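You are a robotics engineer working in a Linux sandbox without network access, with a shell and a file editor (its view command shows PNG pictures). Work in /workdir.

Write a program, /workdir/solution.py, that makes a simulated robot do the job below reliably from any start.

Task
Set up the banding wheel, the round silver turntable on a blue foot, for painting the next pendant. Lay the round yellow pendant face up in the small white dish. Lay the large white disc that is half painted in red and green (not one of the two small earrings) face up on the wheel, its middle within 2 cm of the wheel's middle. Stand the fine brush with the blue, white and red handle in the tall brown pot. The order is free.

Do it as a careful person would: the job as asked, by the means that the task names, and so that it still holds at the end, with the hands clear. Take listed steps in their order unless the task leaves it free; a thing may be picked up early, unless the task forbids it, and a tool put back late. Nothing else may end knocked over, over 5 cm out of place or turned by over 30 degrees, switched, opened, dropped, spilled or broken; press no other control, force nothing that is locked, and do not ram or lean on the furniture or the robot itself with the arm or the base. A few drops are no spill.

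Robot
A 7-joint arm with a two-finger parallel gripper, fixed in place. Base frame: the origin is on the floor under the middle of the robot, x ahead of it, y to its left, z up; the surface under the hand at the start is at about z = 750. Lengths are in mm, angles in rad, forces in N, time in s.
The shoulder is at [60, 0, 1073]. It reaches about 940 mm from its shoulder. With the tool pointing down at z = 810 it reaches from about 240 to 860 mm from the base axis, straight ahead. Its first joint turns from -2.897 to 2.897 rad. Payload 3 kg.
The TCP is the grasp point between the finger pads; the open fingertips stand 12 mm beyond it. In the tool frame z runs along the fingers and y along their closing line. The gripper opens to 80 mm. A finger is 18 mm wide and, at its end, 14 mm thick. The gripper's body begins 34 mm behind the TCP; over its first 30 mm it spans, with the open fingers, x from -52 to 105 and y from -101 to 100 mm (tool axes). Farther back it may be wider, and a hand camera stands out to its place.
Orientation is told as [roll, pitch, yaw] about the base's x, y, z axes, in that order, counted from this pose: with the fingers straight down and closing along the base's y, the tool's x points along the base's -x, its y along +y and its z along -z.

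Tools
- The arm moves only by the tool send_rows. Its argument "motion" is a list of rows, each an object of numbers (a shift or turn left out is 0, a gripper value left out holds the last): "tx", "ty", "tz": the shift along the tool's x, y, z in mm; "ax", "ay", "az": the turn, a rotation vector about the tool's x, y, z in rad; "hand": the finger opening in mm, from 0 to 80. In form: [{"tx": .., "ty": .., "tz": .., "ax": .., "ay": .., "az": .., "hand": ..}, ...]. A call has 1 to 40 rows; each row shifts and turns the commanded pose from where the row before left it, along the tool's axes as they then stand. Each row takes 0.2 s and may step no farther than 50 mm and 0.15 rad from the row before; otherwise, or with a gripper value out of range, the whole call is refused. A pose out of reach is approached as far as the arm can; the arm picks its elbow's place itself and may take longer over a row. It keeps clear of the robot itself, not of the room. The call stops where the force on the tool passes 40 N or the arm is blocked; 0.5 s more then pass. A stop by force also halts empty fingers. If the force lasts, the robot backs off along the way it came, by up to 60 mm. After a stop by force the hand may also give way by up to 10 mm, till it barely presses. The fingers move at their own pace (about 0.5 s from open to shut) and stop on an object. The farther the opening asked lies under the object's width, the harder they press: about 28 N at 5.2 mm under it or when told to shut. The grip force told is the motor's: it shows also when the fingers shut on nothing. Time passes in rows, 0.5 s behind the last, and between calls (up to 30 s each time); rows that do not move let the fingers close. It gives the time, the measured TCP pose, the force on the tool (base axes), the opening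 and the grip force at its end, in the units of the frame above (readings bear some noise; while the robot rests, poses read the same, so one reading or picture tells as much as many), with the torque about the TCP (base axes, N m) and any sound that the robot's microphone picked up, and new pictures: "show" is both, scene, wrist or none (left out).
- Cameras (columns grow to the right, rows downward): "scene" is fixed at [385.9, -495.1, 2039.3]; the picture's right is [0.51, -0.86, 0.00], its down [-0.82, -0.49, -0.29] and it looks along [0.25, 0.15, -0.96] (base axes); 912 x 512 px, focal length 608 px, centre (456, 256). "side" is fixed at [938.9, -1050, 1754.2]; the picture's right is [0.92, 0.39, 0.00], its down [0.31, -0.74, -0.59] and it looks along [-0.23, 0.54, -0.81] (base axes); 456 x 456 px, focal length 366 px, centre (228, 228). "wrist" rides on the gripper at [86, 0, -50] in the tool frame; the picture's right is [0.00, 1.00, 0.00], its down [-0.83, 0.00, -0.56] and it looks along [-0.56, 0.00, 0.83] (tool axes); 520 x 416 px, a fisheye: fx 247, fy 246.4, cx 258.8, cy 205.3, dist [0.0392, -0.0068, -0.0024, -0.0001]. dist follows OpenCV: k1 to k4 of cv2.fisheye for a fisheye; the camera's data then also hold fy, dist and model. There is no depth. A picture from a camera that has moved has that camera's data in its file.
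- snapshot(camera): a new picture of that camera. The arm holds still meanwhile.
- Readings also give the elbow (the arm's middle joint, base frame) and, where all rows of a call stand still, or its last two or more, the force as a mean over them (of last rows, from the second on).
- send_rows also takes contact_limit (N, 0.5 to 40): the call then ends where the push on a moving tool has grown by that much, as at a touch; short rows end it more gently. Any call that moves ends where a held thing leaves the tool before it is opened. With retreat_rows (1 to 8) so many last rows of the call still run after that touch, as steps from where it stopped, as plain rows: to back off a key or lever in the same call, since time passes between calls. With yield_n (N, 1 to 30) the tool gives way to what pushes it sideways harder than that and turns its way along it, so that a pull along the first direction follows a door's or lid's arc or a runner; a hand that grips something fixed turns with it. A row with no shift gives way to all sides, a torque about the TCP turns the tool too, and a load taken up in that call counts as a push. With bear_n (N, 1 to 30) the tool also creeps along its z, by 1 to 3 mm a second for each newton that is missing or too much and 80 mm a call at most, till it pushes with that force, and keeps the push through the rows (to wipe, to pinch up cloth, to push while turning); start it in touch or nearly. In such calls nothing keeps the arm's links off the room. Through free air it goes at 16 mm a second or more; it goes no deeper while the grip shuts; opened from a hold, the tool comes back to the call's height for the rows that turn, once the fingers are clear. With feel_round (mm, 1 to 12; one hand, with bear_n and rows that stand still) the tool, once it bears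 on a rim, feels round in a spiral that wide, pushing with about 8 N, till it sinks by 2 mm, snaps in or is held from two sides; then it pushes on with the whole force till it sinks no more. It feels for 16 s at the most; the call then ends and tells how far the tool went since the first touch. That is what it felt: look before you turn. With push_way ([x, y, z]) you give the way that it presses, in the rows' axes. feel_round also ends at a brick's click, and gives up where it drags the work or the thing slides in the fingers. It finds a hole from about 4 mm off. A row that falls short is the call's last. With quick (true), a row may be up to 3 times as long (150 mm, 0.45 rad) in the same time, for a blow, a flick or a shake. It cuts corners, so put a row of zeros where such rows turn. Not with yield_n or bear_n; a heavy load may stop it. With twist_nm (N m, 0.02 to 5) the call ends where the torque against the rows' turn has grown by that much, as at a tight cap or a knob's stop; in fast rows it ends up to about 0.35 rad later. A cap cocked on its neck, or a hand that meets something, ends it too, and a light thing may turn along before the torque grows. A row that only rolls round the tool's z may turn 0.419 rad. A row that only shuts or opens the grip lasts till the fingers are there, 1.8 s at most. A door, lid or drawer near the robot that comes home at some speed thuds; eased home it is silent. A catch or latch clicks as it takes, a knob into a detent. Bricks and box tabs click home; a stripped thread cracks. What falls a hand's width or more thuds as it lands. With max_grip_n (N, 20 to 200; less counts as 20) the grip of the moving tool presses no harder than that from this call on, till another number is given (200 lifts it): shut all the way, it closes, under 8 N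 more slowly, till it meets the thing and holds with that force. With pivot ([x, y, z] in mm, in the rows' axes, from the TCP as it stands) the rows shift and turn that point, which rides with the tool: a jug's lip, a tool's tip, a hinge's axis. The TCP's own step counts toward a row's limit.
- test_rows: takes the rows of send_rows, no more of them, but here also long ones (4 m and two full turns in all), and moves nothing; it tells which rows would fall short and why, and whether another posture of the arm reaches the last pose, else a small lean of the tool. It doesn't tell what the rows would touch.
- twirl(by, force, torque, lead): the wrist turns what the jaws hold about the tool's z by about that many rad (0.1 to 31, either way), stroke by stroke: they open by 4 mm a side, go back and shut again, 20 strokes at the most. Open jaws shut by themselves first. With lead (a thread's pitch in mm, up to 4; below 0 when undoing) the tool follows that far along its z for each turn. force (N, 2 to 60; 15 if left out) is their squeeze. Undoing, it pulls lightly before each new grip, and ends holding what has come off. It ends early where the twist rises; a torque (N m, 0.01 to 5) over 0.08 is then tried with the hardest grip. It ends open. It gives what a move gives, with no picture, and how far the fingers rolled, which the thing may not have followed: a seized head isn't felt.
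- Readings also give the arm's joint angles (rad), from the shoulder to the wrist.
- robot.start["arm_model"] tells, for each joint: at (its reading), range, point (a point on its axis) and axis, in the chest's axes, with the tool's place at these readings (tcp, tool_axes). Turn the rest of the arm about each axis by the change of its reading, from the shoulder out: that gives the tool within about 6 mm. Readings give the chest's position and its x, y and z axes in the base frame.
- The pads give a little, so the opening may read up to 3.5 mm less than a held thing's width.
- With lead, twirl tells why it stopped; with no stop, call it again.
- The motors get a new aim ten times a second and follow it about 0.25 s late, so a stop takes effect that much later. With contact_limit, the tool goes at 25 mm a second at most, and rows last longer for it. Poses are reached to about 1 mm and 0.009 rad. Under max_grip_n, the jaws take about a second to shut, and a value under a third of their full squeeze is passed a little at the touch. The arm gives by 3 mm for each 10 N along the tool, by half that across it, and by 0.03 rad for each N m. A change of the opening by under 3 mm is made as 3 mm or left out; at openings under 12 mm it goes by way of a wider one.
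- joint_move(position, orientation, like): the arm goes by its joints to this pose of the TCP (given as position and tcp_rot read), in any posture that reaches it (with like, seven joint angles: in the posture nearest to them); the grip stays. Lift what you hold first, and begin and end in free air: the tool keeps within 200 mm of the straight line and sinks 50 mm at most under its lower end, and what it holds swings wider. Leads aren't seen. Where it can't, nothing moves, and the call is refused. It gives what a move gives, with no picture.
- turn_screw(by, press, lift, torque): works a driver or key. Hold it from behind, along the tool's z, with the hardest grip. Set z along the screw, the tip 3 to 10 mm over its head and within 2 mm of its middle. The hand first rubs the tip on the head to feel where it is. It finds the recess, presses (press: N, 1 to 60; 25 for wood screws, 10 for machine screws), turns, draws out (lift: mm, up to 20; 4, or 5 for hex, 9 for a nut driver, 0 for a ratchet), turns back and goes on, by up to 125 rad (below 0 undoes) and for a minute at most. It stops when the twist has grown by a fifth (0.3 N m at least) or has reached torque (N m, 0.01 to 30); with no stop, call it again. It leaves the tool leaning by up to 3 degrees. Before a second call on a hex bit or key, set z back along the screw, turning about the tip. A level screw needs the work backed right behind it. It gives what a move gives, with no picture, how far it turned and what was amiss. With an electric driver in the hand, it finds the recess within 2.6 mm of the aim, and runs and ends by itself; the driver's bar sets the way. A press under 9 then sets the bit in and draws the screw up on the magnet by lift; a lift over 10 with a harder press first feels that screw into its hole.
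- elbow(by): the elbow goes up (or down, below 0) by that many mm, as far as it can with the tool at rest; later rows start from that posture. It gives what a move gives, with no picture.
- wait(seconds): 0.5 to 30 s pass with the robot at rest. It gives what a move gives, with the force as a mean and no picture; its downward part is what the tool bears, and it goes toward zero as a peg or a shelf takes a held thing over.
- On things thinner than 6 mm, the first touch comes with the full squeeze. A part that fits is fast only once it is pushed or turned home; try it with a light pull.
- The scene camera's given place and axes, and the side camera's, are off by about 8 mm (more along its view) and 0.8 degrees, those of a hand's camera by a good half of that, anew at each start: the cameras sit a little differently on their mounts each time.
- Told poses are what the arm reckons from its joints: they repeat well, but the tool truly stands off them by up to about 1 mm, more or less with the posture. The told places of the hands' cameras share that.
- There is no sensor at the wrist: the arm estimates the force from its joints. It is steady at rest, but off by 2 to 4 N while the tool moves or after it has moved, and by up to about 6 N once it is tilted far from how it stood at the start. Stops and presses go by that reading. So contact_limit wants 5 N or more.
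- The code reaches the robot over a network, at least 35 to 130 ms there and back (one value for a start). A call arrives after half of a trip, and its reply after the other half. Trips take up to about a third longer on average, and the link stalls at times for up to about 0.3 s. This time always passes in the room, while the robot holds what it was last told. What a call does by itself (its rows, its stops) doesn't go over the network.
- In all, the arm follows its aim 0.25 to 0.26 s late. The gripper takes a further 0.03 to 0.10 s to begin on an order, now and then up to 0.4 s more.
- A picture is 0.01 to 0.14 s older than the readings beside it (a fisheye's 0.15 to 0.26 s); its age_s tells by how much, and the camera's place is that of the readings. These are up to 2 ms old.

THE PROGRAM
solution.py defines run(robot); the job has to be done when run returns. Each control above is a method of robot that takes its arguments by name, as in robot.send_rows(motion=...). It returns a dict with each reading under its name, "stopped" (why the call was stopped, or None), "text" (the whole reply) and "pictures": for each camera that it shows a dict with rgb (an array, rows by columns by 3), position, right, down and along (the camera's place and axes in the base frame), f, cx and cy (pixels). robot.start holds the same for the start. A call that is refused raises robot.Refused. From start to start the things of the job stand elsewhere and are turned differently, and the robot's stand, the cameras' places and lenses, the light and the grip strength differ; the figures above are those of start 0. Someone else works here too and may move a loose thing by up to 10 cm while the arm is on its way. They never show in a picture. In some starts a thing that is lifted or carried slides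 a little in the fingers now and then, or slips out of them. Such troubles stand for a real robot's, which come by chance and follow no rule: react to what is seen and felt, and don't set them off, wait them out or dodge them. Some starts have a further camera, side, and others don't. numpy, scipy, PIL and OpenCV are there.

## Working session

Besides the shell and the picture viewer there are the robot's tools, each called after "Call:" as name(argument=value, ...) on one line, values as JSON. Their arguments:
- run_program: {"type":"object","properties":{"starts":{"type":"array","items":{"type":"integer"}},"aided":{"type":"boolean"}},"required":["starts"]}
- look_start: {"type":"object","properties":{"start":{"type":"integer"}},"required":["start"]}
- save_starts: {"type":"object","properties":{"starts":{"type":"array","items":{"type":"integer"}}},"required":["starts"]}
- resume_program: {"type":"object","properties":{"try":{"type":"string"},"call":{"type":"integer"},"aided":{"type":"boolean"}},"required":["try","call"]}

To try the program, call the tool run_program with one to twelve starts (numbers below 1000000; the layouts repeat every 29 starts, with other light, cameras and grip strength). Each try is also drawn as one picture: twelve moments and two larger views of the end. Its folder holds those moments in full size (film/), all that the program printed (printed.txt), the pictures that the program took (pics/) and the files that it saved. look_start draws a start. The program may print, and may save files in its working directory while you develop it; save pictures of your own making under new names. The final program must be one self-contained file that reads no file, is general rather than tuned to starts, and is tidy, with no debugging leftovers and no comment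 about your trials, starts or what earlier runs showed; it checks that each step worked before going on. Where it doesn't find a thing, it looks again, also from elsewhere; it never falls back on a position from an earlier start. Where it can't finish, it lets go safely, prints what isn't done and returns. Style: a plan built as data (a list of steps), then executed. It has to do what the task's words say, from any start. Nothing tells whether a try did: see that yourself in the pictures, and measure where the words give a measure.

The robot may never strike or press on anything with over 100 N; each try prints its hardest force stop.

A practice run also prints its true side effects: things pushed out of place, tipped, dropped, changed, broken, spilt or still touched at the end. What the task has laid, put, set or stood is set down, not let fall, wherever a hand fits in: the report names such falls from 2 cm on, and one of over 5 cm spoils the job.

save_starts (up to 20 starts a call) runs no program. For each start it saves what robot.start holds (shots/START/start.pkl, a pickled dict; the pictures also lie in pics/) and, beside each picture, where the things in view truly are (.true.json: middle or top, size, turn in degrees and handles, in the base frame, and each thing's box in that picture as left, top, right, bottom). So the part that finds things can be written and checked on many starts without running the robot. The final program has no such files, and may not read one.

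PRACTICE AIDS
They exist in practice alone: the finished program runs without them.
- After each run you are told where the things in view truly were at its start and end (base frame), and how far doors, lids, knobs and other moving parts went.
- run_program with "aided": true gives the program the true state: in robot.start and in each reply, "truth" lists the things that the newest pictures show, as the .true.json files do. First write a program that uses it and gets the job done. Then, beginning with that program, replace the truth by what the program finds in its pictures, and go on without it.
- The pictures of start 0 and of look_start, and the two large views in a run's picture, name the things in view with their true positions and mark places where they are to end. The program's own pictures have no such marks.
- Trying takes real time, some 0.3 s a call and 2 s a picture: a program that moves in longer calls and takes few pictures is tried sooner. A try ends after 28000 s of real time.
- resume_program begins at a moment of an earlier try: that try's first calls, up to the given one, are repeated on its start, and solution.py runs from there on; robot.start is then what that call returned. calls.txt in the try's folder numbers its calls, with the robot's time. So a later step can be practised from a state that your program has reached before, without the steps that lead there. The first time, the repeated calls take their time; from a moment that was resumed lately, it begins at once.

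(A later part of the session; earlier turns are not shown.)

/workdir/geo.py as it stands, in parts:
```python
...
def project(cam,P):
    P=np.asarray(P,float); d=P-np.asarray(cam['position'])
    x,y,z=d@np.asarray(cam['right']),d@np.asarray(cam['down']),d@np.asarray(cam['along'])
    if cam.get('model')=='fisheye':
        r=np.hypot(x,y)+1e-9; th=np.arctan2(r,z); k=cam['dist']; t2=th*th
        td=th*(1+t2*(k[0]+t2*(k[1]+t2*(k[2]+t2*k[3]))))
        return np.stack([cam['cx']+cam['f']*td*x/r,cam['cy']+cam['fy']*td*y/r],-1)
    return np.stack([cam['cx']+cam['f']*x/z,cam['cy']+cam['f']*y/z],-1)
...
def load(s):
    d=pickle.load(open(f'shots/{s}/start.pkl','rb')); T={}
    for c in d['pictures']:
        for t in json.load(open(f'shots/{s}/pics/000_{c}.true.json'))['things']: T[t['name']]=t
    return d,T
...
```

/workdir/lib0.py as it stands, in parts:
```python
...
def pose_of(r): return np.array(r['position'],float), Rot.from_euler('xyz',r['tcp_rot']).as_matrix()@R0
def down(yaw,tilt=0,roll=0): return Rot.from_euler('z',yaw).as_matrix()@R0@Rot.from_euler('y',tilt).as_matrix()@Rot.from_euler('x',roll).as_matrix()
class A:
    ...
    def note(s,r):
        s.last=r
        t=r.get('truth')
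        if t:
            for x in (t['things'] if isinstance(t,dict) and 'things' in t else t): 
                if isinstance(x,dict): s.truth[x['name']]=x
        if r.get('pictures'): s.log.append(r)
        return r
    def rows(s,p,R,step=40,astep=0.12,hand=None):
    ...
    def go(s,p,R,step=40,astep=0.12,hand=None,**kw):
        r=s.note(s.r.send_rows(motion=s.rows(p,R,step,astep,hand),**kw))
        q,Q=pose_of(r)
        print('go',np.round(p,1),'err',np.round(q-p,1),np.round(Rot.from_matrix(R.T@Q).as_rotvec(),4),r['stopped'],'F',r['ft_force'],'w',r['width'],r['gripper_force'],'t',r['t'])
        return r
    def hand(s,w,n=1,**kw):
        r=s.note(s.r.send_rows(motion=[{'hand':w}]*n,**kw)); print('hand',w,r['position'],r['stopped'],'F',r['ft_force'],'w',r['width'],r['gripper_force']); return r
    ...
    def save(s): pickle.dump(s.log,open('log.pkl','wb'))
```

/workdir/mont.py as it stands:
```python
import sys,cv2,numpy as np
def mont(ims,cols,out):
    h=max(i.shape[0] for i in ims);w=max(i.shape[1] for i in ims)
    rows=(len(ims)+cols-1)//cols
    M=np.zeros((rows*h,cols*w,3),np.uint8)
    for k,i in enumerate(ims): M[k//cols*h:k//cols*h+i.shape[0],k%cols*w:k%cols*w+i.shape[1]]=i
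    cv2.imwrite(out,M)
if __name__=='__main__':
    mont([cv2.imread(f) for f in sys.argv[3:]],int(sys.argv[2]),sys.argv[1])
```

View /workdir/v/a.png

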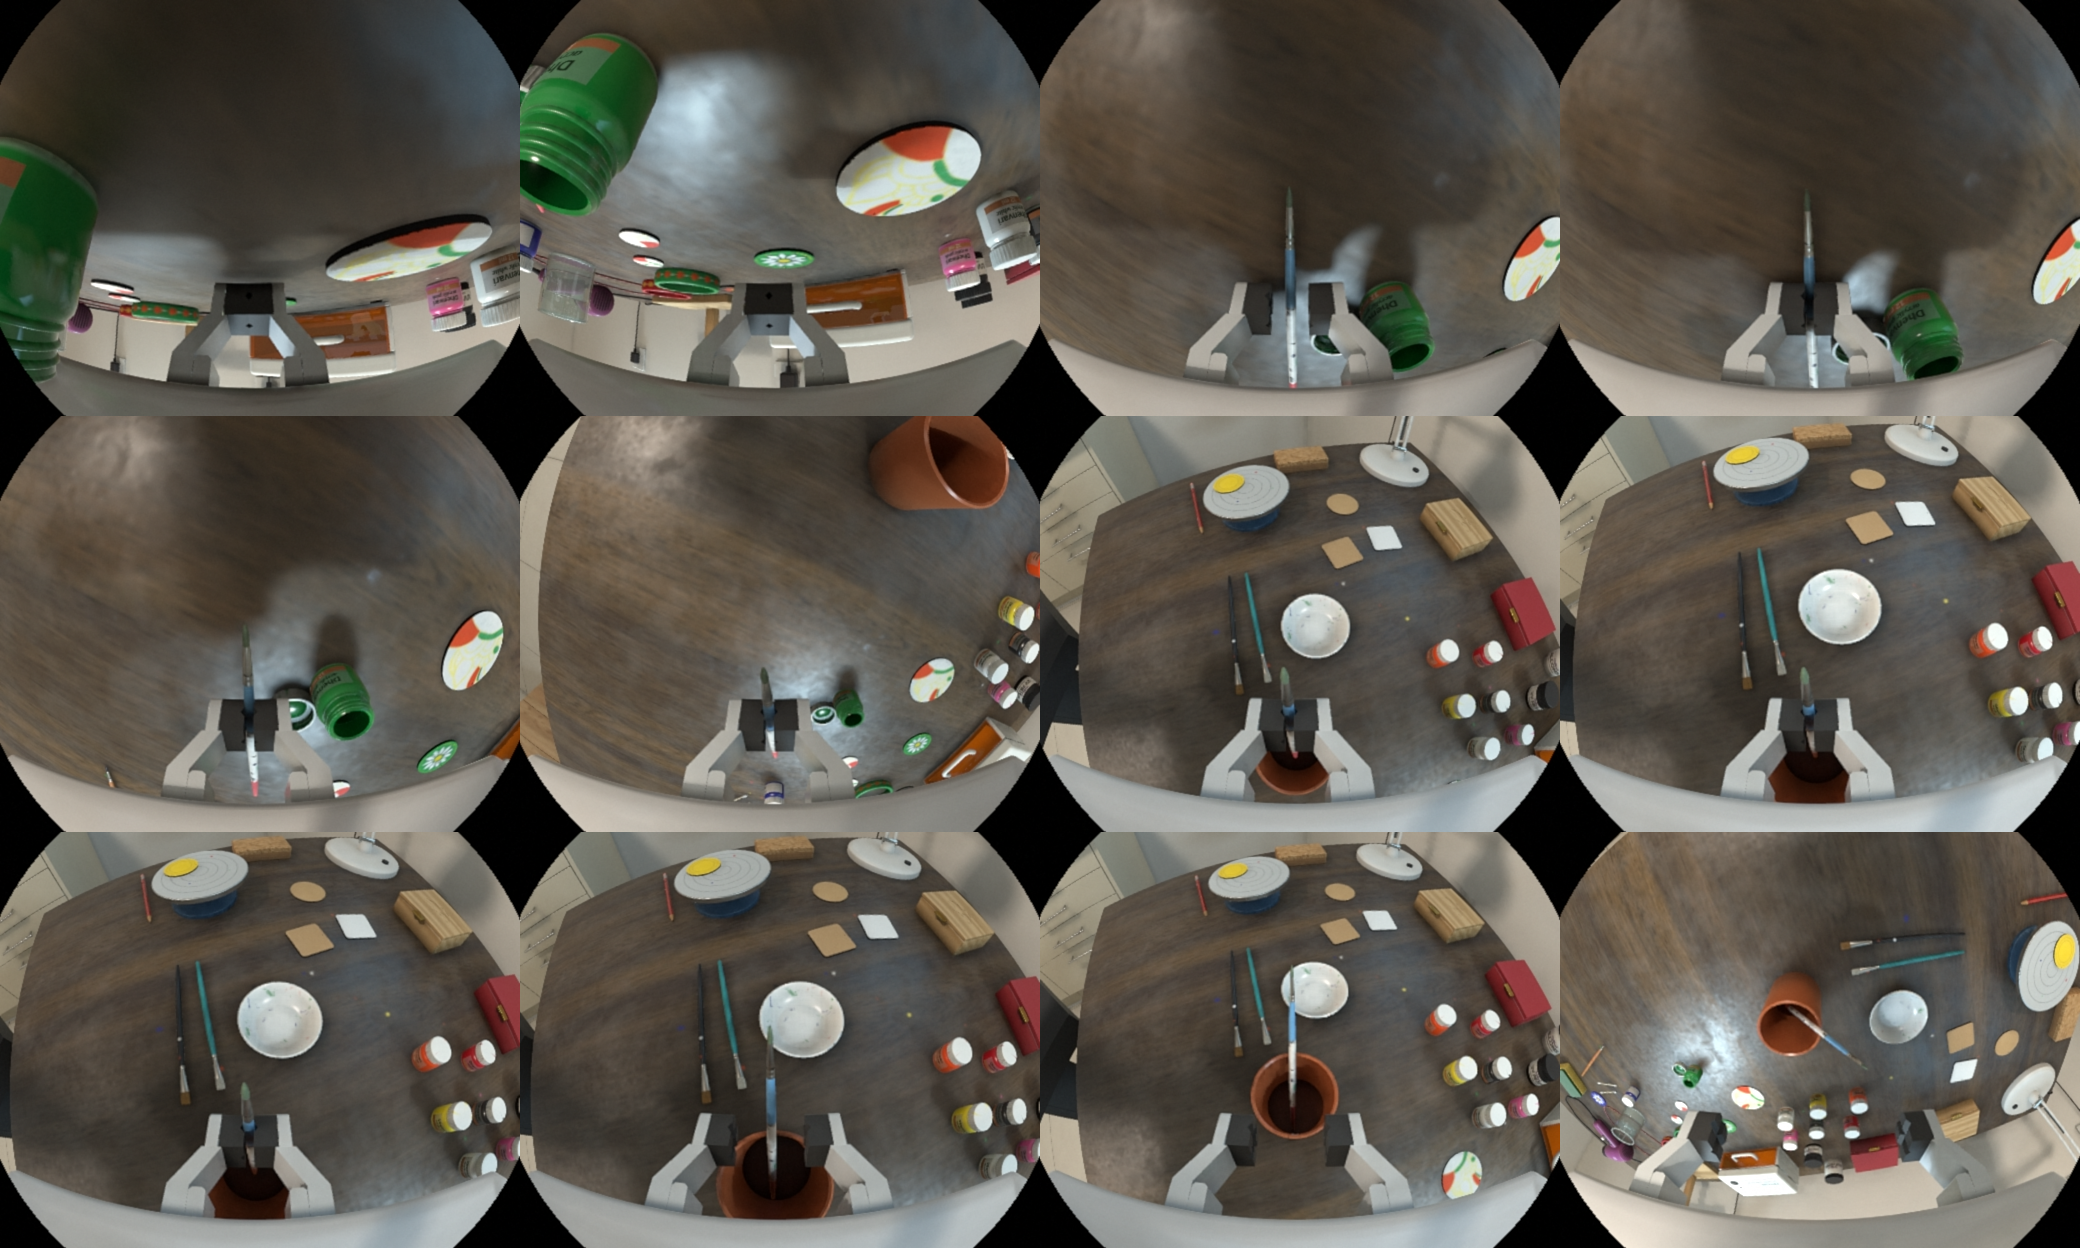

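```bash
cd /workdir; cat lib0.py > solution.py; cat >> solution.py <<'E'
def run(robot):
    a=A(robot)
    import io,contextlib
    def T(n): t=a.truth[n]; return (t['centre'],t['yaw'],t['tilt'])
    for k,(td,s,grip,bear) in enumerate([(0,45,200,0),(0,45,200,1.5),(-10,45,200,0),(-10,45,200,1.5),(0,55,200,1),(0,38,200,1),(0,-25,200,1),(-18,45,200,1)]):
      with contextlib.redirect_stdout(io.StringIO()):
        b=a.truth['fine paint brush']; by=np.radians(b['yaw']); u=np.array([np.cos(by),np.sin(by),0]); t=np.radians(td)
        g=np.array(b['centre'])+u*s; R=down(by-np.pi,t); zt=750.9+12*np.cos(t)+9*abs(np.sin(t))
        g=g-R[:,2]*10
        a.go([g[0],g[1],860],R,hand=16,show='wrist')
        b=a.truth['fine paint brush']; by=np.radians(b['yaw']); u=np.array([np.cos(by),np.sin(by),0]); t=np.radians(td)
        g=np.array(b['centre'])+u*s; R=down(by-np.pi,t); g=g-R[:,2]*10
        a.go([g[0],g[1],zt+8],R)
        a.go([g[0],g[1],zt-5],R,step=1.5,contact_limit=5); z0=a.last['position'][2]
        if bear: a.note(robot.send_rows(motion=[{'tz':bear}]))
        z1=a.last['position'][2],a.last['ft_force'][2]
        a.hand(0,max_grip_n=grip); w0=a.last['width'],a.last['gripper_force']
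        a.go([g[0],g[1],840],R,step=15,show='wrist');t1=T('fine paint brush')
        a.note(robot.wait(seconds=6))
        a.go([g[0],g[1],850],R,step=15,show='wrist');t2=T('fine paint brush'); w1=a.last['width']
        a.go([g[0],g[1],zt+8],R,step=10)
        a.go([g[0],g[1],zt-5],R,step=1.5,contact_limit=5)
        a.hand(16)
        a.go([g[0],g[1],860],R,hand=16,show='wrist')
      print(td,s,grip,bear,'z',round(zt,1),z0,z1,w0,w1,t1,t2)
    a.save()
E
```

```text
(no output)
```

Call:
run_program(starts=[6], aided=true)

```text
start 6: the program ran to its end; ended at 181 s after 94 calls; force stops 0; side effects: none; picture: runs/006_start6/film.png
truly, at the start (base frame, mm): yellow pendant middle [610.0, 281.0, 805.0], turned 48.0 degrees; mixing dish middle [698.0, -102.0, 763.0], turned -96.0 degrees; half-painted pendant middle [528.0, -262.0, 751.0], turned -144.0 degrees; banding wheel top top [630.0, 260.0, 804.0], turned -90.0 degrees; fine paint brush middle [636.0, -420.0, 753.0], turned 117.0 degrees; brush pot middle [566.0, -148.0, 797.0], turned -44.0 degrees; bangle stand middle [1023.0, -690.0, 865.0], turned -90.0 degrees
truly, at the end (base frame, mm): yellow pendant middle [610.0, 281.0, 805.0], turned 48.0 degrees; mixing dish middle [698.0, -102.0, 763.0], turned -96.0 degrees; half-painted pendant middle [528.0, -262.0, 751.0], turned -144.0 degrees; banding wheel top top [630.0, 260.0, 804.0], turned -90.0 degrees; fine paint brush middle [640.0, -422.0, 753.0], turned 117.0 degrees; brush pot middle [566.0, -148.0, 797.0], turned -44.0 degrees; bangle stand middle [1023.0, -690.0, 865.0], turned -90.0 degrees; green paint jar middle [668.0, -370.0, 768.0], turned -98.0 degrees; green paint jar lid middle [654.0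, -398.0, 755.0], turned -91.0 degrees; red and white earring middle [747.0, -474.0, 751.0], turned 122.0 degrees; blue paint jar lid middle [675.0, -575.0, 785.0], turned -80.0 degrees; blue paint jar middle [675.0, -575.0, 768.0], turned -80.0 degrees; daisy pendant middle [835.0, -405.0, 751.0], turned -115.0 degrees; red and green earring middle [788.0, -526.0, 751.0], turned -70.0 degrees; white paint jar lid middle [822.0, -245.0, 785.0], turned -98.0 degrees; white paint jar middle [822.0, -245.0, 768.0], turned -98.0 degrees
0 45 200 0 z 762.9 762.8 (762.8, 2.4) (3.8, 22.9) 3.8 ([636.0, -421.0, 830.0], 117.0, 0) ([636.0, -420.0, 839.0], 117.0, 0)
0 45 200 1.5 z 762.9 762.7 (762.6, 4.3) (3.8, 23.3) 3.8 ([636.0, -422.0, 829.0], 117.0, 0) ([635.0, -421.0, 840.0], 117.0, 0)
-10 45 200 0 z 764.3 763.9 (763.9, 2.6) (3.8, 22.9) 3.8 ([637.0, -421.0, 829.0], 117.0, 1) ([637.0, -421.0, 838.0], 117.0, 0)
-10 45 200 1.5 z 764.3 763.8 (763.7, 4.3) (3.8, 23.1) 3.6 ([637.0, -423.0, 826.0], 117.0, 0) ([637.0, -422.0, 838.0], 117.0, 0)
0 55 200 1 z 762.9 762.7 (762.7, 4.0) (3.3, 22.6) 3.3 ([638.0, -422.0, 829.0], 117.0, 0) ([638.0, -422.0, 840.0], 117.0, 0)
0 38 200 1 z 762.9 762.7 (762.7, 4.3) (4.5, 22.8) 4.5 ([638.0, -421.0, 828.0], 117.0, 1) ([638.0, -421.0, 840.0], 117.0, 0)
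0 -25 200 1 z 762.9 762.4 (762.4, 3.6) (4.6, 23.1) 4.6 ([638.0, -422.0, 829.0], 117.0, 0) ([638.0, -421.0, 841.0], 117.0, 1)
-18 45 200 1 z 765.1 764.5 (764.4, 3.0) (3.4, 23.2) 3.4 ([639.0, -422.0, 827.0], 117.0, 1) ([639.0, -422.0, 838.0], 117.0, 1)
```

```bash
cd /workdir; sed -i 's/enumerate(\[(0,45,200,0).*\]):/enumerate([(0,45,200,0),(12,45,25,0),(0,45,25,0),(12,45,200,0),(-10,45,200,0)]):/' solution.py; grep -n enumerate solution.py
```

```text
41:    for k,(td,s,grip,bear) in enumerate([(0,45,200,0),(12,45,25,0),(0,45,25,0),(12,45,200,0),(-10,45,200,0)]):
```

Call:
run_program(starts=[6,17], aided=true)

```text
start 6: the program ran to its end; ended at 112 s after 55 calls; force stops 0; side effects: none; picture: runs/007_start6/film.png
truly, at the start (base frame, mm): yellow pendant middle [610.0, 281.0, 805.0], turned 48.0 degrees; mixing dish middle [698.0, -102.0, 763.0], turned -96.0 degrees; half-painted pendant middle [528.0, -262.0, 751.0], turned -144.0 degrees; banding wheel top top [630.0, 260.0, 804.0], turned -90.0 degrees; fine paint brush middle [636.0, -420.0, 753.0], turned 117.0 degrees; brush pot middle [566.0, -148.0, 797.0], turned -44.0 degrees; bangle stand middle [1023.0, -690.0, 865.0], turned -90.0 degrees
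truly, at the end (base frame, mm): yellow pendant middle [610.0, 281.0, 805.0], turned 48.0 degrees; mixing dish middle [698.0, -102.0, 763.0], turned -96.0 degrees; half-painted pendant middle [528.0, -262.0, 751.0], turned -144.0 degrees; banding wheel top top [630.0, 260.0, 804.0], turned -90.0 degrees; fine paint brush middle [638.0, -419.0, 753.0], turned 118.0 degrees; brush pot middle [566.0, -148.0, 797.0], turned -44.0 degrees; bangle stand middle [1023.0, -690.0, 865.0], turned -90.0 degrees; green paint jar middle [668.0, -370.0, 768.0], turned -98.0 degrees; green paint jar lid middle [652.0, -397.0, 755.0], turned -90.0 degrees; red and white earring middle [747.0, -474.0, 751.0], turned 122.0 degrees; blue paint jar lid middle [675.0, -575.0, 785.0], turned -80.0 degrees; blue paint jar middle [675.0, -575.0, 768.0], turned -80.0 degrees; daisy pendant middle [835.0, -405.0, 751.0], turned -115.0 degrees; red and green earring middle [788.0, -526.0, 751.0], turned -70.0 degrees; white paint jar lid middle [822.0, -245.0, 785.0], turned -98.0 degrees; white paint jar middle [822.0, -245.0, 768.0], turned -98.0 degrees
0 45 200 0 z 762.9 762.9 (762.9, 2.5) (3.8, 23.2) 3.8 ([637.0, -420.0, 829.0], 117.0, 1) ([636.0, -420.0, 839.0], 117.0, 1)
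12 45 25 0 z 764.5 764.0 (764.0, 1.6) (3.9, 22.8) 3.9 ([637.0, -419.0, 829.0], 117.0, 0) ([637.0, -419.0, 839.0], 117.0, 0)
0 45 25 0 z 762.9 762.4 (762.4, 1.8) (3.8, 23.1) 3.8 ([637.0, -420.0, 831.0], 118.0, 0) ([637.0, -420.0, 840.0], 118.0, 0)
12 45 200 0 z 764.5 764.2 (764.2, 0.9) (3.8, 22.6) 3.8 ([637.0, -418.0, 828.0], 118.0, 0) ([636.0, -420.0, 838.0], 118.0, 0)
-10 45 200 0 z 764.3 763.9 (763.9, 0.2) (3.8, 23.5) 3.8 ([637.0, -418.0, 829.0], 118.0, 1) ([637.0, -419.0, 839.0], 118.0, 0)

start 17: the program ran to its end; ended at 117 s after 55 calls; force stops 0; side effects: none; picture: runs/007_start17/film.png
truly, at the start (base frame, mm): yellow pendant middle [331.0, 595.0, 805.0], turned -62.0 degrees; mixing dish middle [575.0, 432.0, 763.0], turned 140.0 degrees; half-painted pendant middle [899.0, 237.0, 751.0], turned 40.0 degrees; banding wheel top top [367.0, 594.0, 804.0], turned -45.0 degrees; fine paint brush middle [853.0, 118.0, 753.0], turned 162.0 degrees; brush pot middle [619.0, 287.0, 797.0], turned -160.0 degrees; bangle stand middle [1317.0, 200.0, 865.0], turned -45.0 degrees; flat paint brush middle [474.0, 382.0, 754.0], turned -53.0 degrees; resin brush middle [497.0, 405.0, 753.0], turned -49.0 degrees; banding wheel middle [367.0, 594.0, 798.0], turned to -0.0 degrees (shut 0.0, open 360.0); pencil middle [254.0, 566.0, 754.0], turned -41.0 degrees; banding wheel base middle [367.0, 594.0, 768.0], turned -45.0 degrees; square pendant blank middle [558.0, 573.0, 752.0], turned -39.0 degrees
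truly, at the end (base frame, mm): yellow pendant middle [331.0, 595.0, 805.0], turned -62.0 degrees; mixing dish middle [575.0, 432.0, 763.0], turned 140.0 degrees; half-painted pendant middle [899.0, 237.0, 751.0], turned 40.0 degrees; banding wheel top top [367.0, 594.0, 804.0], turned -45.0 degrees; fine paint brush middle [857.0, 116.0, 753.0], turned 161.0 degrees; brush pot middle [619.0, 287.0, 797.0], turned -160.0 degrees; bangle stand middle [1317.0, 200.0, 865.0], turned -45.0 degrees; green paint jar middle [840.0, 176.0, 768.0], turned -53.0 degrees; green paint jar lid middle [848.0, 146.0, 755.0], turned -45.0 degrees; red and white earring middle [969.0, 158.0, 751.0], turned 167.0 degrees; blue paint jar lid middle [990.0, 36.0, 785.0], turned -35.0 degrees; blue paint jar middle [990.0, 36.0, 768.0], turned -35.0 degrees; daisy pendant middle [983.0, 269.0, 751.0], turned -70.0 degrees; red and green earring middle [1035.0, 150.0, 751.0], turned -25.0 degrees; white paint jar lid middle [860.0, 373.0, 785.0], turned -53.0 degrees; white paint jar middle [860.0, 373.0, 768.0], turned -53.0 degrees
truly, parts that move: banding wheel turns from 0 (shut) to 360 (open) degrees: -0 at the start, -0 to -0 on the way, -0 at the end
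0 45 200 0 z 762.9 762.1 (762.1, 1.5) (3.6, 40.4) 3.3 ([854.0, 118.0, 830.0], 162.0, 0) ([856.0, 117.0, 841.0], 162.0, 0)
12 45 25 0 z 764.5 763.8 (763.8, -0.3) (3.6, 25.5) 3.6 ([860.0, 116.0, 829.0], 162.0, 0) ([859.0, 116.0, 838.0], 162.0, 1)
0 45 25 0 z 762.9 762.1 (762.1, 2.1) (3.9, 25.3) 3.9 ([853.0, 116.0, 816.0], 162.0, 21) ([853.0, 115.0, 825.0], 162.0, 22)
12 45 200 0 z 764.5 771.3 (771.3, -0.1) (0.0, 31.7) 0.0 ([856.0, 115.0, 753.0], 162.0, 0) ([856.0, 115.0, 753.0], 162.0, 0)
-10 45 200 0 z 764.3 763.4 (763.4, 1.0) (3.3, 41.5) 3.3 ([857.0, 115.0, 830.0], 161.0, 45) ([857.0, 116.0, 839.0], 161.0, 45)
```

```bash
cd /workdir; cat lib0.py > solution.py; cat >> solution.py <<'E'
def run(robot):
    a=A(robot); D=[]
    def shot(tag,p,R):
        a.note(robot.send_rows(motion=a.rows(p,R)+[{}],show='wrist'))
        D.append(dict(tag=tag,cam=a.last['pictures']['wrist'],pose=pose_of(a.last),truth=dict(a.truth),width=a.last['width']))
    def P(n): t=a.truth[n]; return np.array(t.get('centre',t.get('top')),float)
    def over(n,z,back=0):
        p=P(n); az=np.arctan2(p[1],p[0]-60); r=min(np.hypot(p[1],p[0]-60)-back,770)
        return np.array([60+r*np.cos(az),r*np.sin(az),z]),az
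    p,az=over('banding wheel top',930)
    shot('wheel0',p-[0,0,20],down(az-1.3)); shot('wheel1',p+[0,0,20],down(az)); shot('wheel2',p-[0,0,40],down(az+1.4))
    p,az=over('mixing dish',890); shot('dish',p,down(az))
    p,az=over('brush pot',930); shot('pot',p,down(az))
    p,az=over('half-painted pendant',890); shot('disc',p,down(az))
    p,az=over('half-painted pendant',825); shot('disc_low',p,down(az))
    p,az=over('half-painted pendant',900); a.go(p,down(az))
    p,az=over('fine paint brush',900,30); shot('brush0',p,down(az-0.45)); shot('brush1',p+[0,-40,30],down(az+1.2)); shot('brush2',p+[0,40,30],down(az-1.6))
    pickle.dump(D,open('data.pkl','wb'))
E
sed -i "s/^        print('go'.*$//" solution.py
```

```text
(no output)
```

Call:
run_program(starts=[0,1,2,3,5,7,9,11,12,16,17,26], aided=true)

```text
start 0: the program ran to its end; ended at 32 s after 11 calls; force stops 0; side effects: none; picture: runs/008_start0/film.png
truly, at the start (base frame, mm): yellow pendant middle [655.0, 236.0, 805.0], turned 12.0 degrees; mixing dish middle [701.0, -107.0, 763.0], turned 32.0 degrees; half-painted pendant middle [532.0, -430.0, 751.0], turned 31.0 degrees; banding wheel top top [630.0, 210.0, 804.0], turned -90.0 degrees; fine paint brush middle [636.0, -470.0, 753.0], turned 117.0 degrees; brush pot middle [608.0, -334.0, 797.0], turned 69.0 degrees; bangle stand middle [1022.0, -740.0, 865.0], turned -90.0 degrees
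truly, at the end (base frame, mm): yellow pendant middle [655.0, 236.0, 805.0], turned 12.0 degrees; mixing dish middle [701.0, -107.0, 763.0], turned 32.0 degrees; half-painted pendant middle [532.0, -430.0, 751.0], turned 31.0 degrees; banding wheel top top [630.0, 210.0, 804.0], turned -90.0 degrees; fine paint brush middle [636.0, -470.0, 753.0], turned 117.0 degrees; brush pot middle [608.0, -334.0, 797.0], turned 69.0 degrees; bangle stand middle [1022.0, -740.0, 865.0], turned -90.0 degrees; green paint jar middle [668.0, -420.0, 768.0], turned -98.0 degrees; green paint jar lid middle [652.0, -447.0, 755.0], turned -90.0 degrees; red and white earring middle [747.0, -524.0, 751.0], turned 122.0 degrees; blue paint jar lid middle [675.0, -625.0, 785.0], turned -80.0 degrees; blue paint jar middle [675.0, -625.0, 768.0], turned -80.0 degrees; white paint jar lid middle [822.0, -295.0, 785.0], turned -98.0 degrees; daisy pendant middle [835.0, -455.0, 751.0], turned -115.0 degrees; white paint jar middle [822.0, -295.0, 768.0], turned -98.0 degrees; red and green earring middle [788.0, -576.0, 751.0], turned -70.0 degrees
truly, parts that move: banding wheel turns from 0 (shut) to 360 (open) degrees: 0 at the start, 0 to 0 on the way, 0 at the end

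start 1: the program ran to its end; ended at 31 s after 11 calls; force stops 0; side effects: none; picture: runs/008_start1/film.png
truly, at the start (base frame, mm): yellow pendant middle [402.0, 654.0, 805.0], turned -116.0 degrees; mixing dish middle [608.0, 471.0, 763.0], turned -30.0 degrees; half-painted pendant middle [722.0, 361.0, 751.0], turned 96.0 degrees; banding wheel top top [403.0, 629.0, 804.0], turned -45.0 degrees; fine paint brush middle [888.0, 153.0, 753.0], turned 162.0 degrees; brush pot middle [603.0, 271.0, 797.0], turned 102.0 degrees; bangle stand middle [1352.0, 235.0, 865.0], turned -45.0 degrees
truly, at the end (base frame, mm): yellow pendant middle [402.0, 654.0, 805.0], turned -116.0 degrees; mixing dish middle [608.0, 471.0, 763.0], turned -30.0 degrees; half-painted pendant middle [722.0, 361.0, 751.0], turned 96.0 degrees; banding wheel top top [403.0, 629.0, 804.0], turned -45.0 degrees; fine paint brush middle [888.0, 153.0, 753.0], turned 162.0 degrees; brush pot middle [603.0, 271.0, 797.0], turned 102.0 degrees; bangle stand middle [1352.0, 235.0, 865.0], turned -45.0 degrees; green paint jar middle [875.0, 211.0, 768.0], turned -53.0 degrees; green paint jar lid middle [884.0, 181.0, 755.0], turned -45.0 degrees; red and white earring middle [1005.0, 193.0, 751.0], turned 167.0 degrees; blue paint jar lid middle [1025.0, 71.0, 785.0], turned -35.0 degrees; white paint jar lid middle [896.0, 408.0, 785.0], turned -53.0 degrees; blue paint jar middle [1025.0, 71.0, 768.0], turned -35.0 degrees; white paint jar middle [896.0, 408.0, 768.0], turned -53.0 degrees; daisy pendant middle [1018.0, 304.0, 751.0], turned -70.0 degrees; yellow paint jar lid middle [832.0, 448.0, 785.0], turned -23.0 degrees
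truly, parts that move: banding wheel turns from 0 (shut) to 360 (open) degrees: 0 at the start, 0 to 0 on the way, 0 at the end

start 2: the program ran to its end; ended at 30 s after 11 calls; force stops 0; side effects: none; picture: runs/008_start2/film.png
truly, at the start (base frame, mm): yellow pendant middle [296.0, 694.0, 805.0], turned 73.0 degrees; mixing dish middle [573.0, 481.0, 763.0], turned -29.0 degrees; half-painted pendant middle [646.0, 161.0, 751.0], turned 151.0 degrees; banding wheel top top [297.0, 665.0, 804.0], turned -45.0 degrees; fine paint brush middle [782.0, 188.0, 753.0], turned 162.0 degrees; brush pot middle [617.0, 317.0, 797.0], turned 6.0 degrees; bangle stand middle [1275.0, 247.0, 865.0], turned 143.0 degrees; flat paint brush middle [403.0, 453.0, 754.0], turned -53.0 degrees; resin brush middle [426.0, 476.0, 753.0], turned -49.0 degrees
truly, at the end (base frame, mm): yellow pendant middle [296.0, 694.0, 805.0], turned 73.0 degrees; mixing dish middle [573.0, 481.0, 763.0], turned -29.0 degrees; half-painted pendant middle [646.0, 161.0, 751.0], turned 151.0 degrees; banding wheel top top [297.0, 665.0, 804.0], turned -45.0 degrees; fine paint brush middle [782.0, 188.0, 753.0], turned 162.0 degrees; brush pot middle [617.0, 317.0, 797.0], turned 6.0 degrees; bangle stand middle [1275.0, 247.0, 865.0], turned 143.0 degrees; green paint jar middle [769.0, 246.0, 768.0], turned -53.0 degrees; green paint jar lid middle [778.0, 216.0, 755.0], turned -45.0 degrees; red and white earring middle [899.0, 228.0, 751.0], turned 167.0 degrees; blue paint jar lid middle [919.0, 106.0, 785.0], turned -35.0 degrees; blue paint jar middle [919.0, 106.0, 768.0], turned -35.0 degrees; daisy pendant middle [912.0, 339.0, 751.0], turned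 -70.0 degrees; white paint jar lid middle [790.0, 443.0, 785.0], turned -53.0 degrees; red and green earring middle [964.0, 221.0, 751.0], turned -25.0 degrees; white paint jar middle [790.0, 443.0, 768.0], turned -53.0 degrees
truly, parts that move: banding wheel turns from 0 (shut) to 360 (open) degrees: 0 at the start, 0 to 0 on the way, 0 at the end

start 3: the program ran to its end; ended at 30 s after 11 calls; force stops 0; side effects: none; picture: runs/008_start3/film.png
truly, at the start (base frame, mm): yellow pendant middle [317.0, 588.0, 805.0], turned 42.0 degrees; mixing dish middle [660.0, 391.0, 763.0], turned 2.0 degrees; half-painted pendant middle [780.0, 51.0, 751.0], turned 123.0 degrees; banding wheel top top [332.0, 629.0, 804.0], turned -45.0 degrees; fine paint brush middle [817.0, 153.0, 753.0], turned 162.0 degrees; brush pot middle [638.0, 195.0, 797.0], turned -80.0 degrees; bangle stand middle [1282.0, 236.0, 865.0], turned -45.0 degrees; banding wheel middle [332.0, 629.0, 798.0], turned to -0.0 degrees (shut 0.0, open 360.0); pencil middle [219.0, 601.0, 754.0], turned -41.0 degrees
truly, at the end (base frame, mm): yellow pendant middle [317.0, 588.0, 805.0], turned 42.0 degrees; mixing dish middle [660.0, 391.0, 763.0], turned 2.0 degrees; half-painted pendant middle [780.0, 51.0, 751.0], turned 123.0 degrees; banding wheel top top [332.0, 629.0, 804.0], turned -45.0 degrees; fine paint brush middle [817.0, 153.0, 753.0], turned 162.0 degrees; brush pot middle [638.0, 195.0, 797.0], turned -80.0 degrees; bangle stand middle [1282.0, 236.0, 865.0], turned -45.0 degrees; green paint jar middle [804.0, 211.0, 768.0], turned -53.0 degrees; green paint jar lid middle [813.0, 181.0, 755.0], turned -45.0 degrees; red and white earring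 middle [934.0, 193.0, 751.0], turned 167.0 degrees; blue paint jar lid middle [955.0, 71.0, 785.0], turned -35.0 degrees; blue paint jar middle [955.0, 71.0, 768.0], turned -35.0 degrees; white paint jar lid middle [825.0, 408.0, 785.0], turned -53.0 degrees; daisy pendant middle [947.0, 304.0, 751.0], turned -70.0 degrees; red and green earring middle [1000.0, 186.0, 751.0], turned -25.0 degrees; white paint jar middle [825.0, 408.0, 768.0], turned -53.0 degrees
truly, parts that move: banding wheel turns from 0 (shut) to 360 (open) degrees: -0 at the start, -0 to -0 on the way, -0 at the end

start 5: the program ran to its end; ended at 31 s after 11 calls; force stops 0; side effects: none; picture: runs/008_start5/film.png
truly, at the start (base frame, mm): yellow pendant middle [288.0, 646.0, 805.0], turned 128.0 degrees; mixing dish middle [574.0, 507.0, 763.0], turned 3.0 degrees; half-painted pendant middle [503.0, 339.0, 751.0], turned -4.0 degrees; banding wheel top top [297.0, 665.0, 804.0], turned -45.0 degrees; fine paint brush middle [782.0, 188.0, 753.0], turned 162.0 degrees; brush pot middle [691.0, 307.0, 797.0], turned 105.0 degrees; bangle stand middle [1283.0, 282.0, 865.0], turned 122.0 degrees; flat paint brush middle [403.0, 453.0, 754.0], turned -53.0 degrees; banding wheel middle [297.0, 665.0, 798.0], turned to -0.0 degrees (shut 0.0, open 360.0); resin brush middle [426.0, 476.0, 753.0], turned -49.0 degrees; pencil middle [184.0, 636.0, 754.0], turned -41.0 degrees; banding wheel base middle [297.0, 665.0, 768.0], turned -45.0 degrees
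truly, at the end (base frame, mm): yellow pendant middle [288.0, 646.0, 805.0], turned 128.0 degrees; mixing dish middle [574.0, 507.0, 763.0], turned 3.0 degrees; half-painted pendant middle [503.0, 339.0, 751.0], turned -4.0 degrees; banding wheel top top [297.0, 665.0, 804.0], turned -45.0 degrees; fine paint brush middle [782.0, 188.0, 753.0], turned 162.0 degrees; brush pot middle [691.0, 307.0, 797.0], turned 105.0 degrees; bangle stand middle [1283.0, 282.0, 865.0], turned 122.0 degrees; green paint jar middle [769.0, 246.0, 768.0], turned -53.0 degrees; green paint jar lid middle [777.0, 216.0, 755.0], turned -45.0 degrees; red and white earring middle [899.0, 228.0, 751.0], turned 167.0 degrees; blue paint jar lid middle [919.0, 106.0, 785.0], turned -35.0 degrees; blue paint jar middle [919.0, 106.0, 768.0], turned -35.0 degrees; daisy pendant middle [912.0, 340.0, 751.0], turned -70.0 degrees; white paint jar lid middle [790.0, 444.0, 785.0], turned -53.0 degrees; red and green earring middle [964.0, 221.0, 751.0], turned -25.0 degrees; white paint jar middle [790.0, 444.0, 768.0], turned -53.0 degrees
truly, parts that move: banding wheel turns from 0 (shut) to 360 (open) degrees: -0 at the start, -0 to -0 on the way, -0 at the end

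start 7: the program ran to its end; ended at 32 s after 11 calls; force stops 0; side effects: none; picture: runs/008_start7/film.png
truly, at the start (base frame, mm): yellow pendant middle [300.0, 699.0, 805.0], turned 56.0 degrees; mixing dish middle [628.0, 417.0, 763.0], turned -84.0 degrees; half-painted pendant middle [551.0, 275.0, 751.0], turned -116.0 degrees; banding wheel top top [297.0, 665.0, 804.0], turned -45.0 degrees; fine paint brush middle [782.0, 188.0, 753.0], turned 162.0 degrees; brush pot middle [732.0, 326.0, 797.0], turned -67.0 degrees; bangle stand middle [1246.0, 271.0, 865.0], turned -45.0 degrees
truly, at the end (base frame, mm): yellow pendant middle [300.0, 699.0, 805.0], turned 56.0 degrees; mixing dish middle [628.0, 417.0, 763.0], turned -84.0 degrees; half-painted pendant middle [551.0, 275.0, 751.0], turned -116.0 degrees; banding wheel top top [297.0, 665.0, 804.0], turned -45.0 degrees; fine paint brush middle [782.0, 188.0, 753.0], turned 162.0 degrees; brush pot middle [732.0, 326.0, 797.0], turned -67.0 degrees; bangle stand middle [1246.0, 271.0, 865.0], turned -45.0 degrees; green paint jar middle [769.0, 246.0, 768.0], turned -53.0 degrees; green paint jar lid middle [777.0, 216.0, 755.0], turned -45.0 degrees; red and white earring middle [899.0, 228.0, 751.0], turned 167.0 degrees; blue paint jar lid middle [919.0, 106.0, 785.0], turned -35.0 degrees; blue paint jar middle [919.0, 106.0, 768.0], turned -35.0 degrees; white paint jar lid middle [790.0, 444.0, 785.0], turned -53.0 degrees; daisy pendant middle [912.0, 340.0, 751.0], turned -70.0 degrees; red and green earring middle [964.0, 221.0, 751.0], turned -25.0 degrees; white paint jar middle [790.0, 444.0, 768.0], turned -53.0 degrees
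truly, parts that move: banding wheel turns from 0 (shut) to 360 (open) degrees: 0 at the start, 0 to 0 on the way, 0 at the end

start 9: the program ran to its end; ended at 30 s after 11 calls; force stops 0; side effects: none; picture: runs/008_start9/film.png
truly, at the start (base frame, mm): yellow pendant middle [617.0, 122.0, 805.0], turned 79.0 degrees; mixing dish middle [524.0, -228.0, 763.0], turned 59.0 degrees; half-painted pendant middle [564.0, -367.0, 751.0], turned -27.0 degrees; banding wheel top top [630.0, 160.0, 804.0], turned -90.0 degrees; fine paint brush middle [636.0, -520.0, 753.0], turned 117.0 degrees; brush pot middle [693.0, -266.0, 797.0], turned -47.0 degrees; bangle stand middle [1085.0, -847.0, 865.0], turned 91.0 degrees; flat paint brush middle [555.0, -65.0, 754.0], turned -98.0 degrees; resin brush middle [588.0, -65.0, 753.0], turned -94.0 degrees; banding wheel middle [630.0, 160.0, 798.0], turned to -0.0 degrees (shut 0.0, open 360.0); banding wheel base middle [630.0, 160.0, 768.0], turned -90.0 degrees; pencil middle [530.0, 220.0, 754.0], turned -86.0 degrees
truly, at the end (base frame, mm): yellow pendant middle [617.0, 122.0, 805.0], turned 79.0 degrees; mixing dish middle [524.0, -228.0, 763.0], turned 59.0 degrees; half-painted pendant middle [564.0, -367.0, 751.0], turned -27.0 degrees; banding wheel top top [630.0, 160.0, 804.0], turned -90.0 degrees; fine paint brush middle [636.0, -520.0, 753.0], turned 117.0 degrees; brush pot middle [693.0, -266.0, 797.0], turned -47.0 degrees; bangle stand middle [1085.0, -847.0, 865.0], turned 91.0 degrees; green paint jar middle [668.0, -470.0, 768.0], turned -98.0 degrees; green paint jar lid middle [652.0, -497.0, 755.0], turned -90.0 degrees; red and white earring middle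 [747.0, -574.0, 751.0], turned 122.0 degrees; blue paint jar lid middle [675.0, -675.0, 785.0], turned -80.0 degrees; white paint jar lid middle [822.0, -345.0, 785.0], turned -98.0 degrees; blue paint jar middle [675.0, -675.0, 768.0], turned -80.0 degrees; daisy pendant middle [835.0, -505.0, 751.0], turned -115.0 degrees; white paint jar middle [822.0, -345.0, 768.0], turned -98.0 degrees; red and green earring middle [788.0, -626.0, 751.0], turned -70.0 degrees
truly, parts that move: banding wheel turns from 0 (shut) to 360 (open) degrees: -0 at the start, -0 to -0 on the way, -0 at the end

start 11: the program ran to its end; ended at 32 s after 11 calls; force stops 0; side effects: none; picture: runs/008_start11/film.png
truly, at the start (base frame, mm): yellow pendant middle [614.0, 185.0, 805.0], turned -16.0 degrees; mixing dish middle [657.0, -236.0, 763.0], turned -20.0 degrees; half-painted pendant middle [511.0, -230.0, 751.0], turned -100.0 degrees; banding wheel top top [630.0, 210.0, 804.0], turned -90.0 degrees; fine paint brush middle [636.0, -470.0, 753.0], turned 117.0 degrees; brush pot middle [523.0, -346.0, 797.0], turned 81.0 degrees; bangle stand middle [1022.0, -740.0, 865.0], turned -90.0 degrees; flat paint brush middle [555.0, -15.0, 754.0], turned -98.0 degrees
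truly, at the end (base frame, mm): yellow pendant middle [614.0, 185.0, 805.0], turned -16.0 degrees; mixing dish middle [657.0, -236.0, 763.0], turned -20.0 degrees; half-painted pendant middle [511.0, -230.0, 751.0], turned -100.0 degrees; banding wheel top top [630.0, 210.0, 804.0], turned -90.0 degrees; fine paint brush middle [636.0, -470.0, 753.0], turned 117.0 degrees; brush pot middle [523.0, -346.0, 797.0], turned 81.0 degrees; bangle stand middle [1022.0, -740.0, 865.0], turned -90.0 degrees; green paint jar middle [668.0, -420.0, 768.0], turned -98.0 degrees; green paint jar lid middle [652.0, -447.0, 755.0], turned -90.0 degrees; red and white earring middle [747.0, -524.0, 751.0], turned 122.0 degrees; blue paint jar lid middle [675.0, -625.0, 785.0], turned -80.0 degrees; blue paint jar middle [675.0, -625.0, 768.0], turned -80.0 degrees; white paint jar lid middle [822.0, -295.0, 785.0], turned -98.0 degrees; daisy pendant middle [835.0, -455.0, 751.0], turned -115.0 degrees; white paint jar middle [822.0, -295.0, 768.0], turned -98.0 degrees; red and green earring middle [788.0, -576.0, 751.0], turned -70.0 degrees
truly, parts that move: banding wheel turns from 0 (shut) to 360 (open) degrees: -0 at the start, -0 to -0 on the way, -0 at the end

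start 12: the program ran to its end; ended at 31 s after 11 calls; force stops 0; side effects: none; picture: runs/008_start12/film.png
truly, at the start (base frame, mm): yellow pendant middle [364.0, 689.0, 805.0], turned 143.0 degrees; mixing dish middle [567.0, 519.0, 763.0], turned 53.0 degrees; half-painted pendant middle [730.0, 416.0, 751.0], turned -171.0 degrees; banding wheel top top [368.0, 665.0, 804.0], turned -45.0 degrees; fine paint brush middle [853.0, 188.0, 753.0], turned 162.0 degrees; brush pot middle [596.0, 350.0, 797.0], turned 83.0 degrees; bangle stand middle [1317.0, 270.0, 865.0], turned -45.0 degrees; pencil middle [255.0, 636.0, 754.0], turned -41.0 degrees
truly, at the end (base frame, mm): yellow pendant middle [364.0, 689.0, 805.0], turned 143.0 degrees; mixing dish middle [567.0, 519.0, 763.0], turned 53.0 degrees; half-painted pendant middle [730.0, 416.0, 751.0], turned -171.0 degrees; banding wheel top top [368.0, 665.0, 804.0], turned -45.0 degrees; fine paint brush middle [853.0, 188.0, 753.0], turned 162.0 degrees; brush pot middle [580.0, 257.0, 797.0], turned 82.0 degrees; bangle stand middle [1317.0, 270.0, 865.0], turned -45.0 degrees; green paint jar middle [840.0, 246.0, 768.0], turned -53.0 degrees; green paint jar lid middle [848.0, 216.0, 755.0], turned -45.0 degrees; red and white earring middle [969.0, 228.0, 751.0], turned 167.0 degrees; blue paint jar lid middle [990.0, 106.0, 785.0], turned -35.0 degrees; blue paint jar middle [990.0, 106.0, 768.0], turned -35.0 degrees; white paint jar lid middle [861.0, 443.0, 785.0], turned -53.0 degrees; daisy pendant middle [983.0, 339.0, 751.0], turned -70.0 degrees; white paint jar middle [861.0, 443.0, 768.0], turned -53.0 degrees; red and green earring middle [1035.0, 221.0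, 751.0], turned -25.0 degrees
truly, parts that move: banding wheel turns from 0 (shut) to 360 (open) degrees: 0 at the start, 0 to 0 on the way, 0 at the end

start 16: the program ran to its end; ended at 32 s after 11 calls; force stops 0; side effects: none; picture: runs/008_start16/film.png
truly, at the start (base frame, mm): yellow pendant middle [684.0, 243.0, 805.0], turned 136.0 degrees; mixing dish middle [706.0, 14.0, 763.0], turned -2.0 degrees; half-painted pendant middle [573.0, -451.0, 751.0], turned -21.0 degrees; banding wheel top top [680.0, 210.0, 804.0], turned -90.0 degrees; fine paint brush middle [686.0, -470.0, 753.0], turned 117.0 degrees; brush pot middle [572.0, -260.0, 797.0], turned -56.0 degrees; bangle stand middle [1118.0, -786.0, 865.0], turned 82.0 degrees
truly, at the end (base frame, mm): yellow pendant middle [684.0, 243.0, 805.0], turned 136.0 degrees; mixing dish middle [706.0, 14.0, 763.0], turned -2.0 degrees; half-painted pendant middle [573.0, -451.0, 751.0], turned -21.0 degrees; banding wheel top top [680.0, 210.0, 804.0], turned -90.0 degrees; fine paint brush middle [686.0, -470.0, 753.0], turned 117.0 degrees; brush pot middle [572.0, -260.0, 797.0], turned -56.0 degrees; bangle stand middle [1118.0, -786.0, 865.0], turned 82.0 degrees; green paint jar middle [718.0, -420.0, 768.0], turned -98.0 degrees; green paint jar lid middle [702.0, -447.0, 755.0], turned -90.0 degrees; red and white earring middle [797.0, -524.0, 751.0], turned 122.0 degrees; blue paint jar lid middle [725.0, -625.0, 785.0], turned -80.0 degrees; blue paint jar middle [725.0, -625.0, 768.0], turned -80.0 degrees; white paint jar lid middle [872.0, -295.0, 785.0], turned -98.0 degrees; daisy pendant middle [885.0, -455.0, 751.0], turned -115.0 degrees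; white paint jar middle [872.0, -295.0, 768.0], turned -98.0 degrees; red and green earring middle [838.0, -576.0, 751.0], turned -70.0 degrees
truly, parts that move: banding wheel turns from 0 (shut) to 360 (open) degrees: 0 at the start, 0 to 0 on the way, 0 at the end

start 17: the program ran to its end; ended at 30 s after 11 calls; force stops 0; side effects: none; picture: runs/008_start17/film.png
truly, at the start (base frame, mm): yellow pendant middle [331.0, 595.0, 805.0], turned -62.0 degrees; mixing dish middle [575.0, 432.0, 763.0], turned 140.0 degrees; half-painted pendant middle [899.0, 237.0, 751.0], turned 40.0 degrees; banding wheel top top [367.0, 594.0, 804.0], turned -45.0 degrees; fine paint brush middle [853.0, 118.0, 753.0], turned 162.0 degrees; brush pot middle [619.0, 287.0, 797.0], turned -160.0 degrees; bangle stand middle [1317.0, 200.0, 865.0], turned -45.0 degrees; flat paint brush middle [474.0, 382.0, 754.0], turned -53.0 degrees; resin brush middle [497.0, 405.0, 753.0], turned -49.0 degrees; banding wheel middle [367.0, 594.0, 798.0], turned to -0.0 degrees (shut 0.0, open 360.0); pencil middle [254.0, 566.0, 754.0], turned -41.0 degrees; banding wheel base middle [367.0, 594.0, 768.0], turned -45.0 degrees; square pendant blank middle [558.0, 573.0, 752.0], turned -39.0 degrees
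truly, at the end (base frame, mm): yellow pendant middle [331.0, 595.0, 805.0], turned -62.0 degrees; mixing dish middle [575.0, 432.0, 763.0], turned 140.0 degrees; half-painted pendant middle [899.0, 237.0, 751.0], turned 40.0 degrees; banding wheel top top [367.0, 594.0, 804.0], turned -45.0 degrees; fine paint brush middle [853.0, 118.0, 753.0], turned 162.0 degrees; brush pot middle [619.0, 287.0, 797.0], turned -160.0 degrees; bangle stand middle [1317.0, 200.0, 865.0], turned -45.0 degrees; green paint jar middle [840.0, 176.0, 768.0], turned -53.0 degrees; green paint jar lid middle [848.0, 146.0, 755.0], turned -45.0 degrees; red and white earring middle [969.0, 158.0, 751.0], turned 167.0 degrees; blue paint jar lid middle [990.0, 36.0, 785.0], turned -35.0 degrees; blue paint jar middle [990.0, 36.0, 768.0], turned -35.0 degrees; white paint jar lid middle [860.0, 373.0, 785.0], turned -53.0 degrees; daisy pendant middle [983.0, 269.0, 751.0], turned -70.0 degrees; white paint jar middle [860.0, 373.0, 768.0], turned -53.0 degrees; red and green earring middle [1035.0, 150.0, 751.0], turned -25.0 degrees
truly, parts that move: banding wheel turns from 0 (shut) to 360 (open) degrees: -0 at the start, -0 to -0 on the way, -0 at the end

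start 26: the program ran to its end; ended at 30 s after 11 calls; force stops 0; side effects: none; picture: runs/008_start26/film.png
truly, at the start (base frame, mm): yellow pendant middle [747.0, 199.0, 805.0], turned -67.0 degrees; mixing dish middle [786.0, -191.0, 763.0], turned 168.0 degrees; half-painted pendant middle [710.0, -314.0, 751.0], turned 59.0 degrees; banding wheel top top [730.0, 210.0, 804.0], turned -90.0 degrees; fine paint brush middle [736.0, -470.0, 753.0], turned 117.0 degrees; brush pot middle [822.0, -329.0, 797.0], turned 131.0 degrees; bangle stand middle [1123.0, -740.0, 865.0], turned -90.0 degrees; flat paint brush middle [655.0, -15.0, 754.0], turned -98.0 degrees
truly, at the end (base frame, mm): yellow pendant middle [747.0, 199.0, 805.0], turned -67.0 degrees; mixing dish middle [786.0, -191.0, 763.0], turned 168.0 degrees; half-painted pendant middle [710.0, -314.0, 751.0], turned 59.0 degrees; banding wheel top top [730.0, 210.0, 804.0], turned -90.0 degrees; fine paint brush middle [736.0, -470.0, 753.0], turned 117.0 degrees; brush pot middle [822.0, -329.0, 797.0], turned 131.0 degrees; bangle stand middle [1123.0, -740.0, 865.0], turned -90.0 degrees; green paint jar middle [768.0, -420.0, 768.0], turned -98.0 degrees; green paint jar lid middle [752.0, -447.0, 755.0], turned -90.0 degrees; red and white earring middle [847.0, -524.0, 751.0], turned 122.0 degrees; blue paint jar lid middle [775.0, -625.0, 785.0], turned -80.0 degrees; blue paint jar middle [775.0, -625.0, 768.0], turned -80.0 degrees; white paint jar lid middle [922.0, -295.0, 785.0], turned -98.0 degrees; white paint jar middle [922.0, -295.0, 768.0], turned -98.0 degrees; daisy pendant middle [935.0, -455.0, 751.0], turned -115.0 degrees; yellow paint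 jar lid middle [905.0, -222.0, 785.0], turned -68.0 degrees
truly, parts that move: banding wheel turns from 0 (shut) to 360 (open) degrees: 0 at the start, 0 to 0 on the way, 0 at the end
```

```bash
cd /workdir; cat > ds.py <<'E'
import pickle,glob,numpy as np,cv2
from geo import *
def sets(pat='runs/008_start*'):
    return {int(d.split('start')[1]):{x['tag']:x for x in pickle.load(open(d+'/data.pkl','rb'))} for d in sorted(glob.glob(pat),key=lambda d:int(d.split('start')[1]))}
def ortho(cam,c,z,half,res=1):
    g=np.arange(-half,half,res); X,Y=np.meshgrid(c[0]-g,c[1]-g,indexing='ij')
    uv=project(cam,np.dstack([X,Y,np.full(X.shape,z)])).astype('f4')
    return cv2.remap(cam['rgb'][...,::-1],uv[...,0],uv[...,1],1)
E
python3 -c "
from ds import *
from mont import mont
S=sets();ims=[]
for s in (1,3,7,9,16):
    d=S[s];b=d['brush0']['truth']['fine paint brush']['centre']
    ims+=[ortho(d[k]['cam'],b,750,190) for k in ('brush0','brush1','brush2')]
    ims+=[ortho(d['pot']['cam'],d['pot']['truth']['brush pot']['centre'],845,95,.5),ortho(d['wheel0']['cam'],d['pot']['truth']['banding wheel top']['top'],804,95,.5)]
mont(ims,5,'v/a.png')
"
```

```text
(no output)
```

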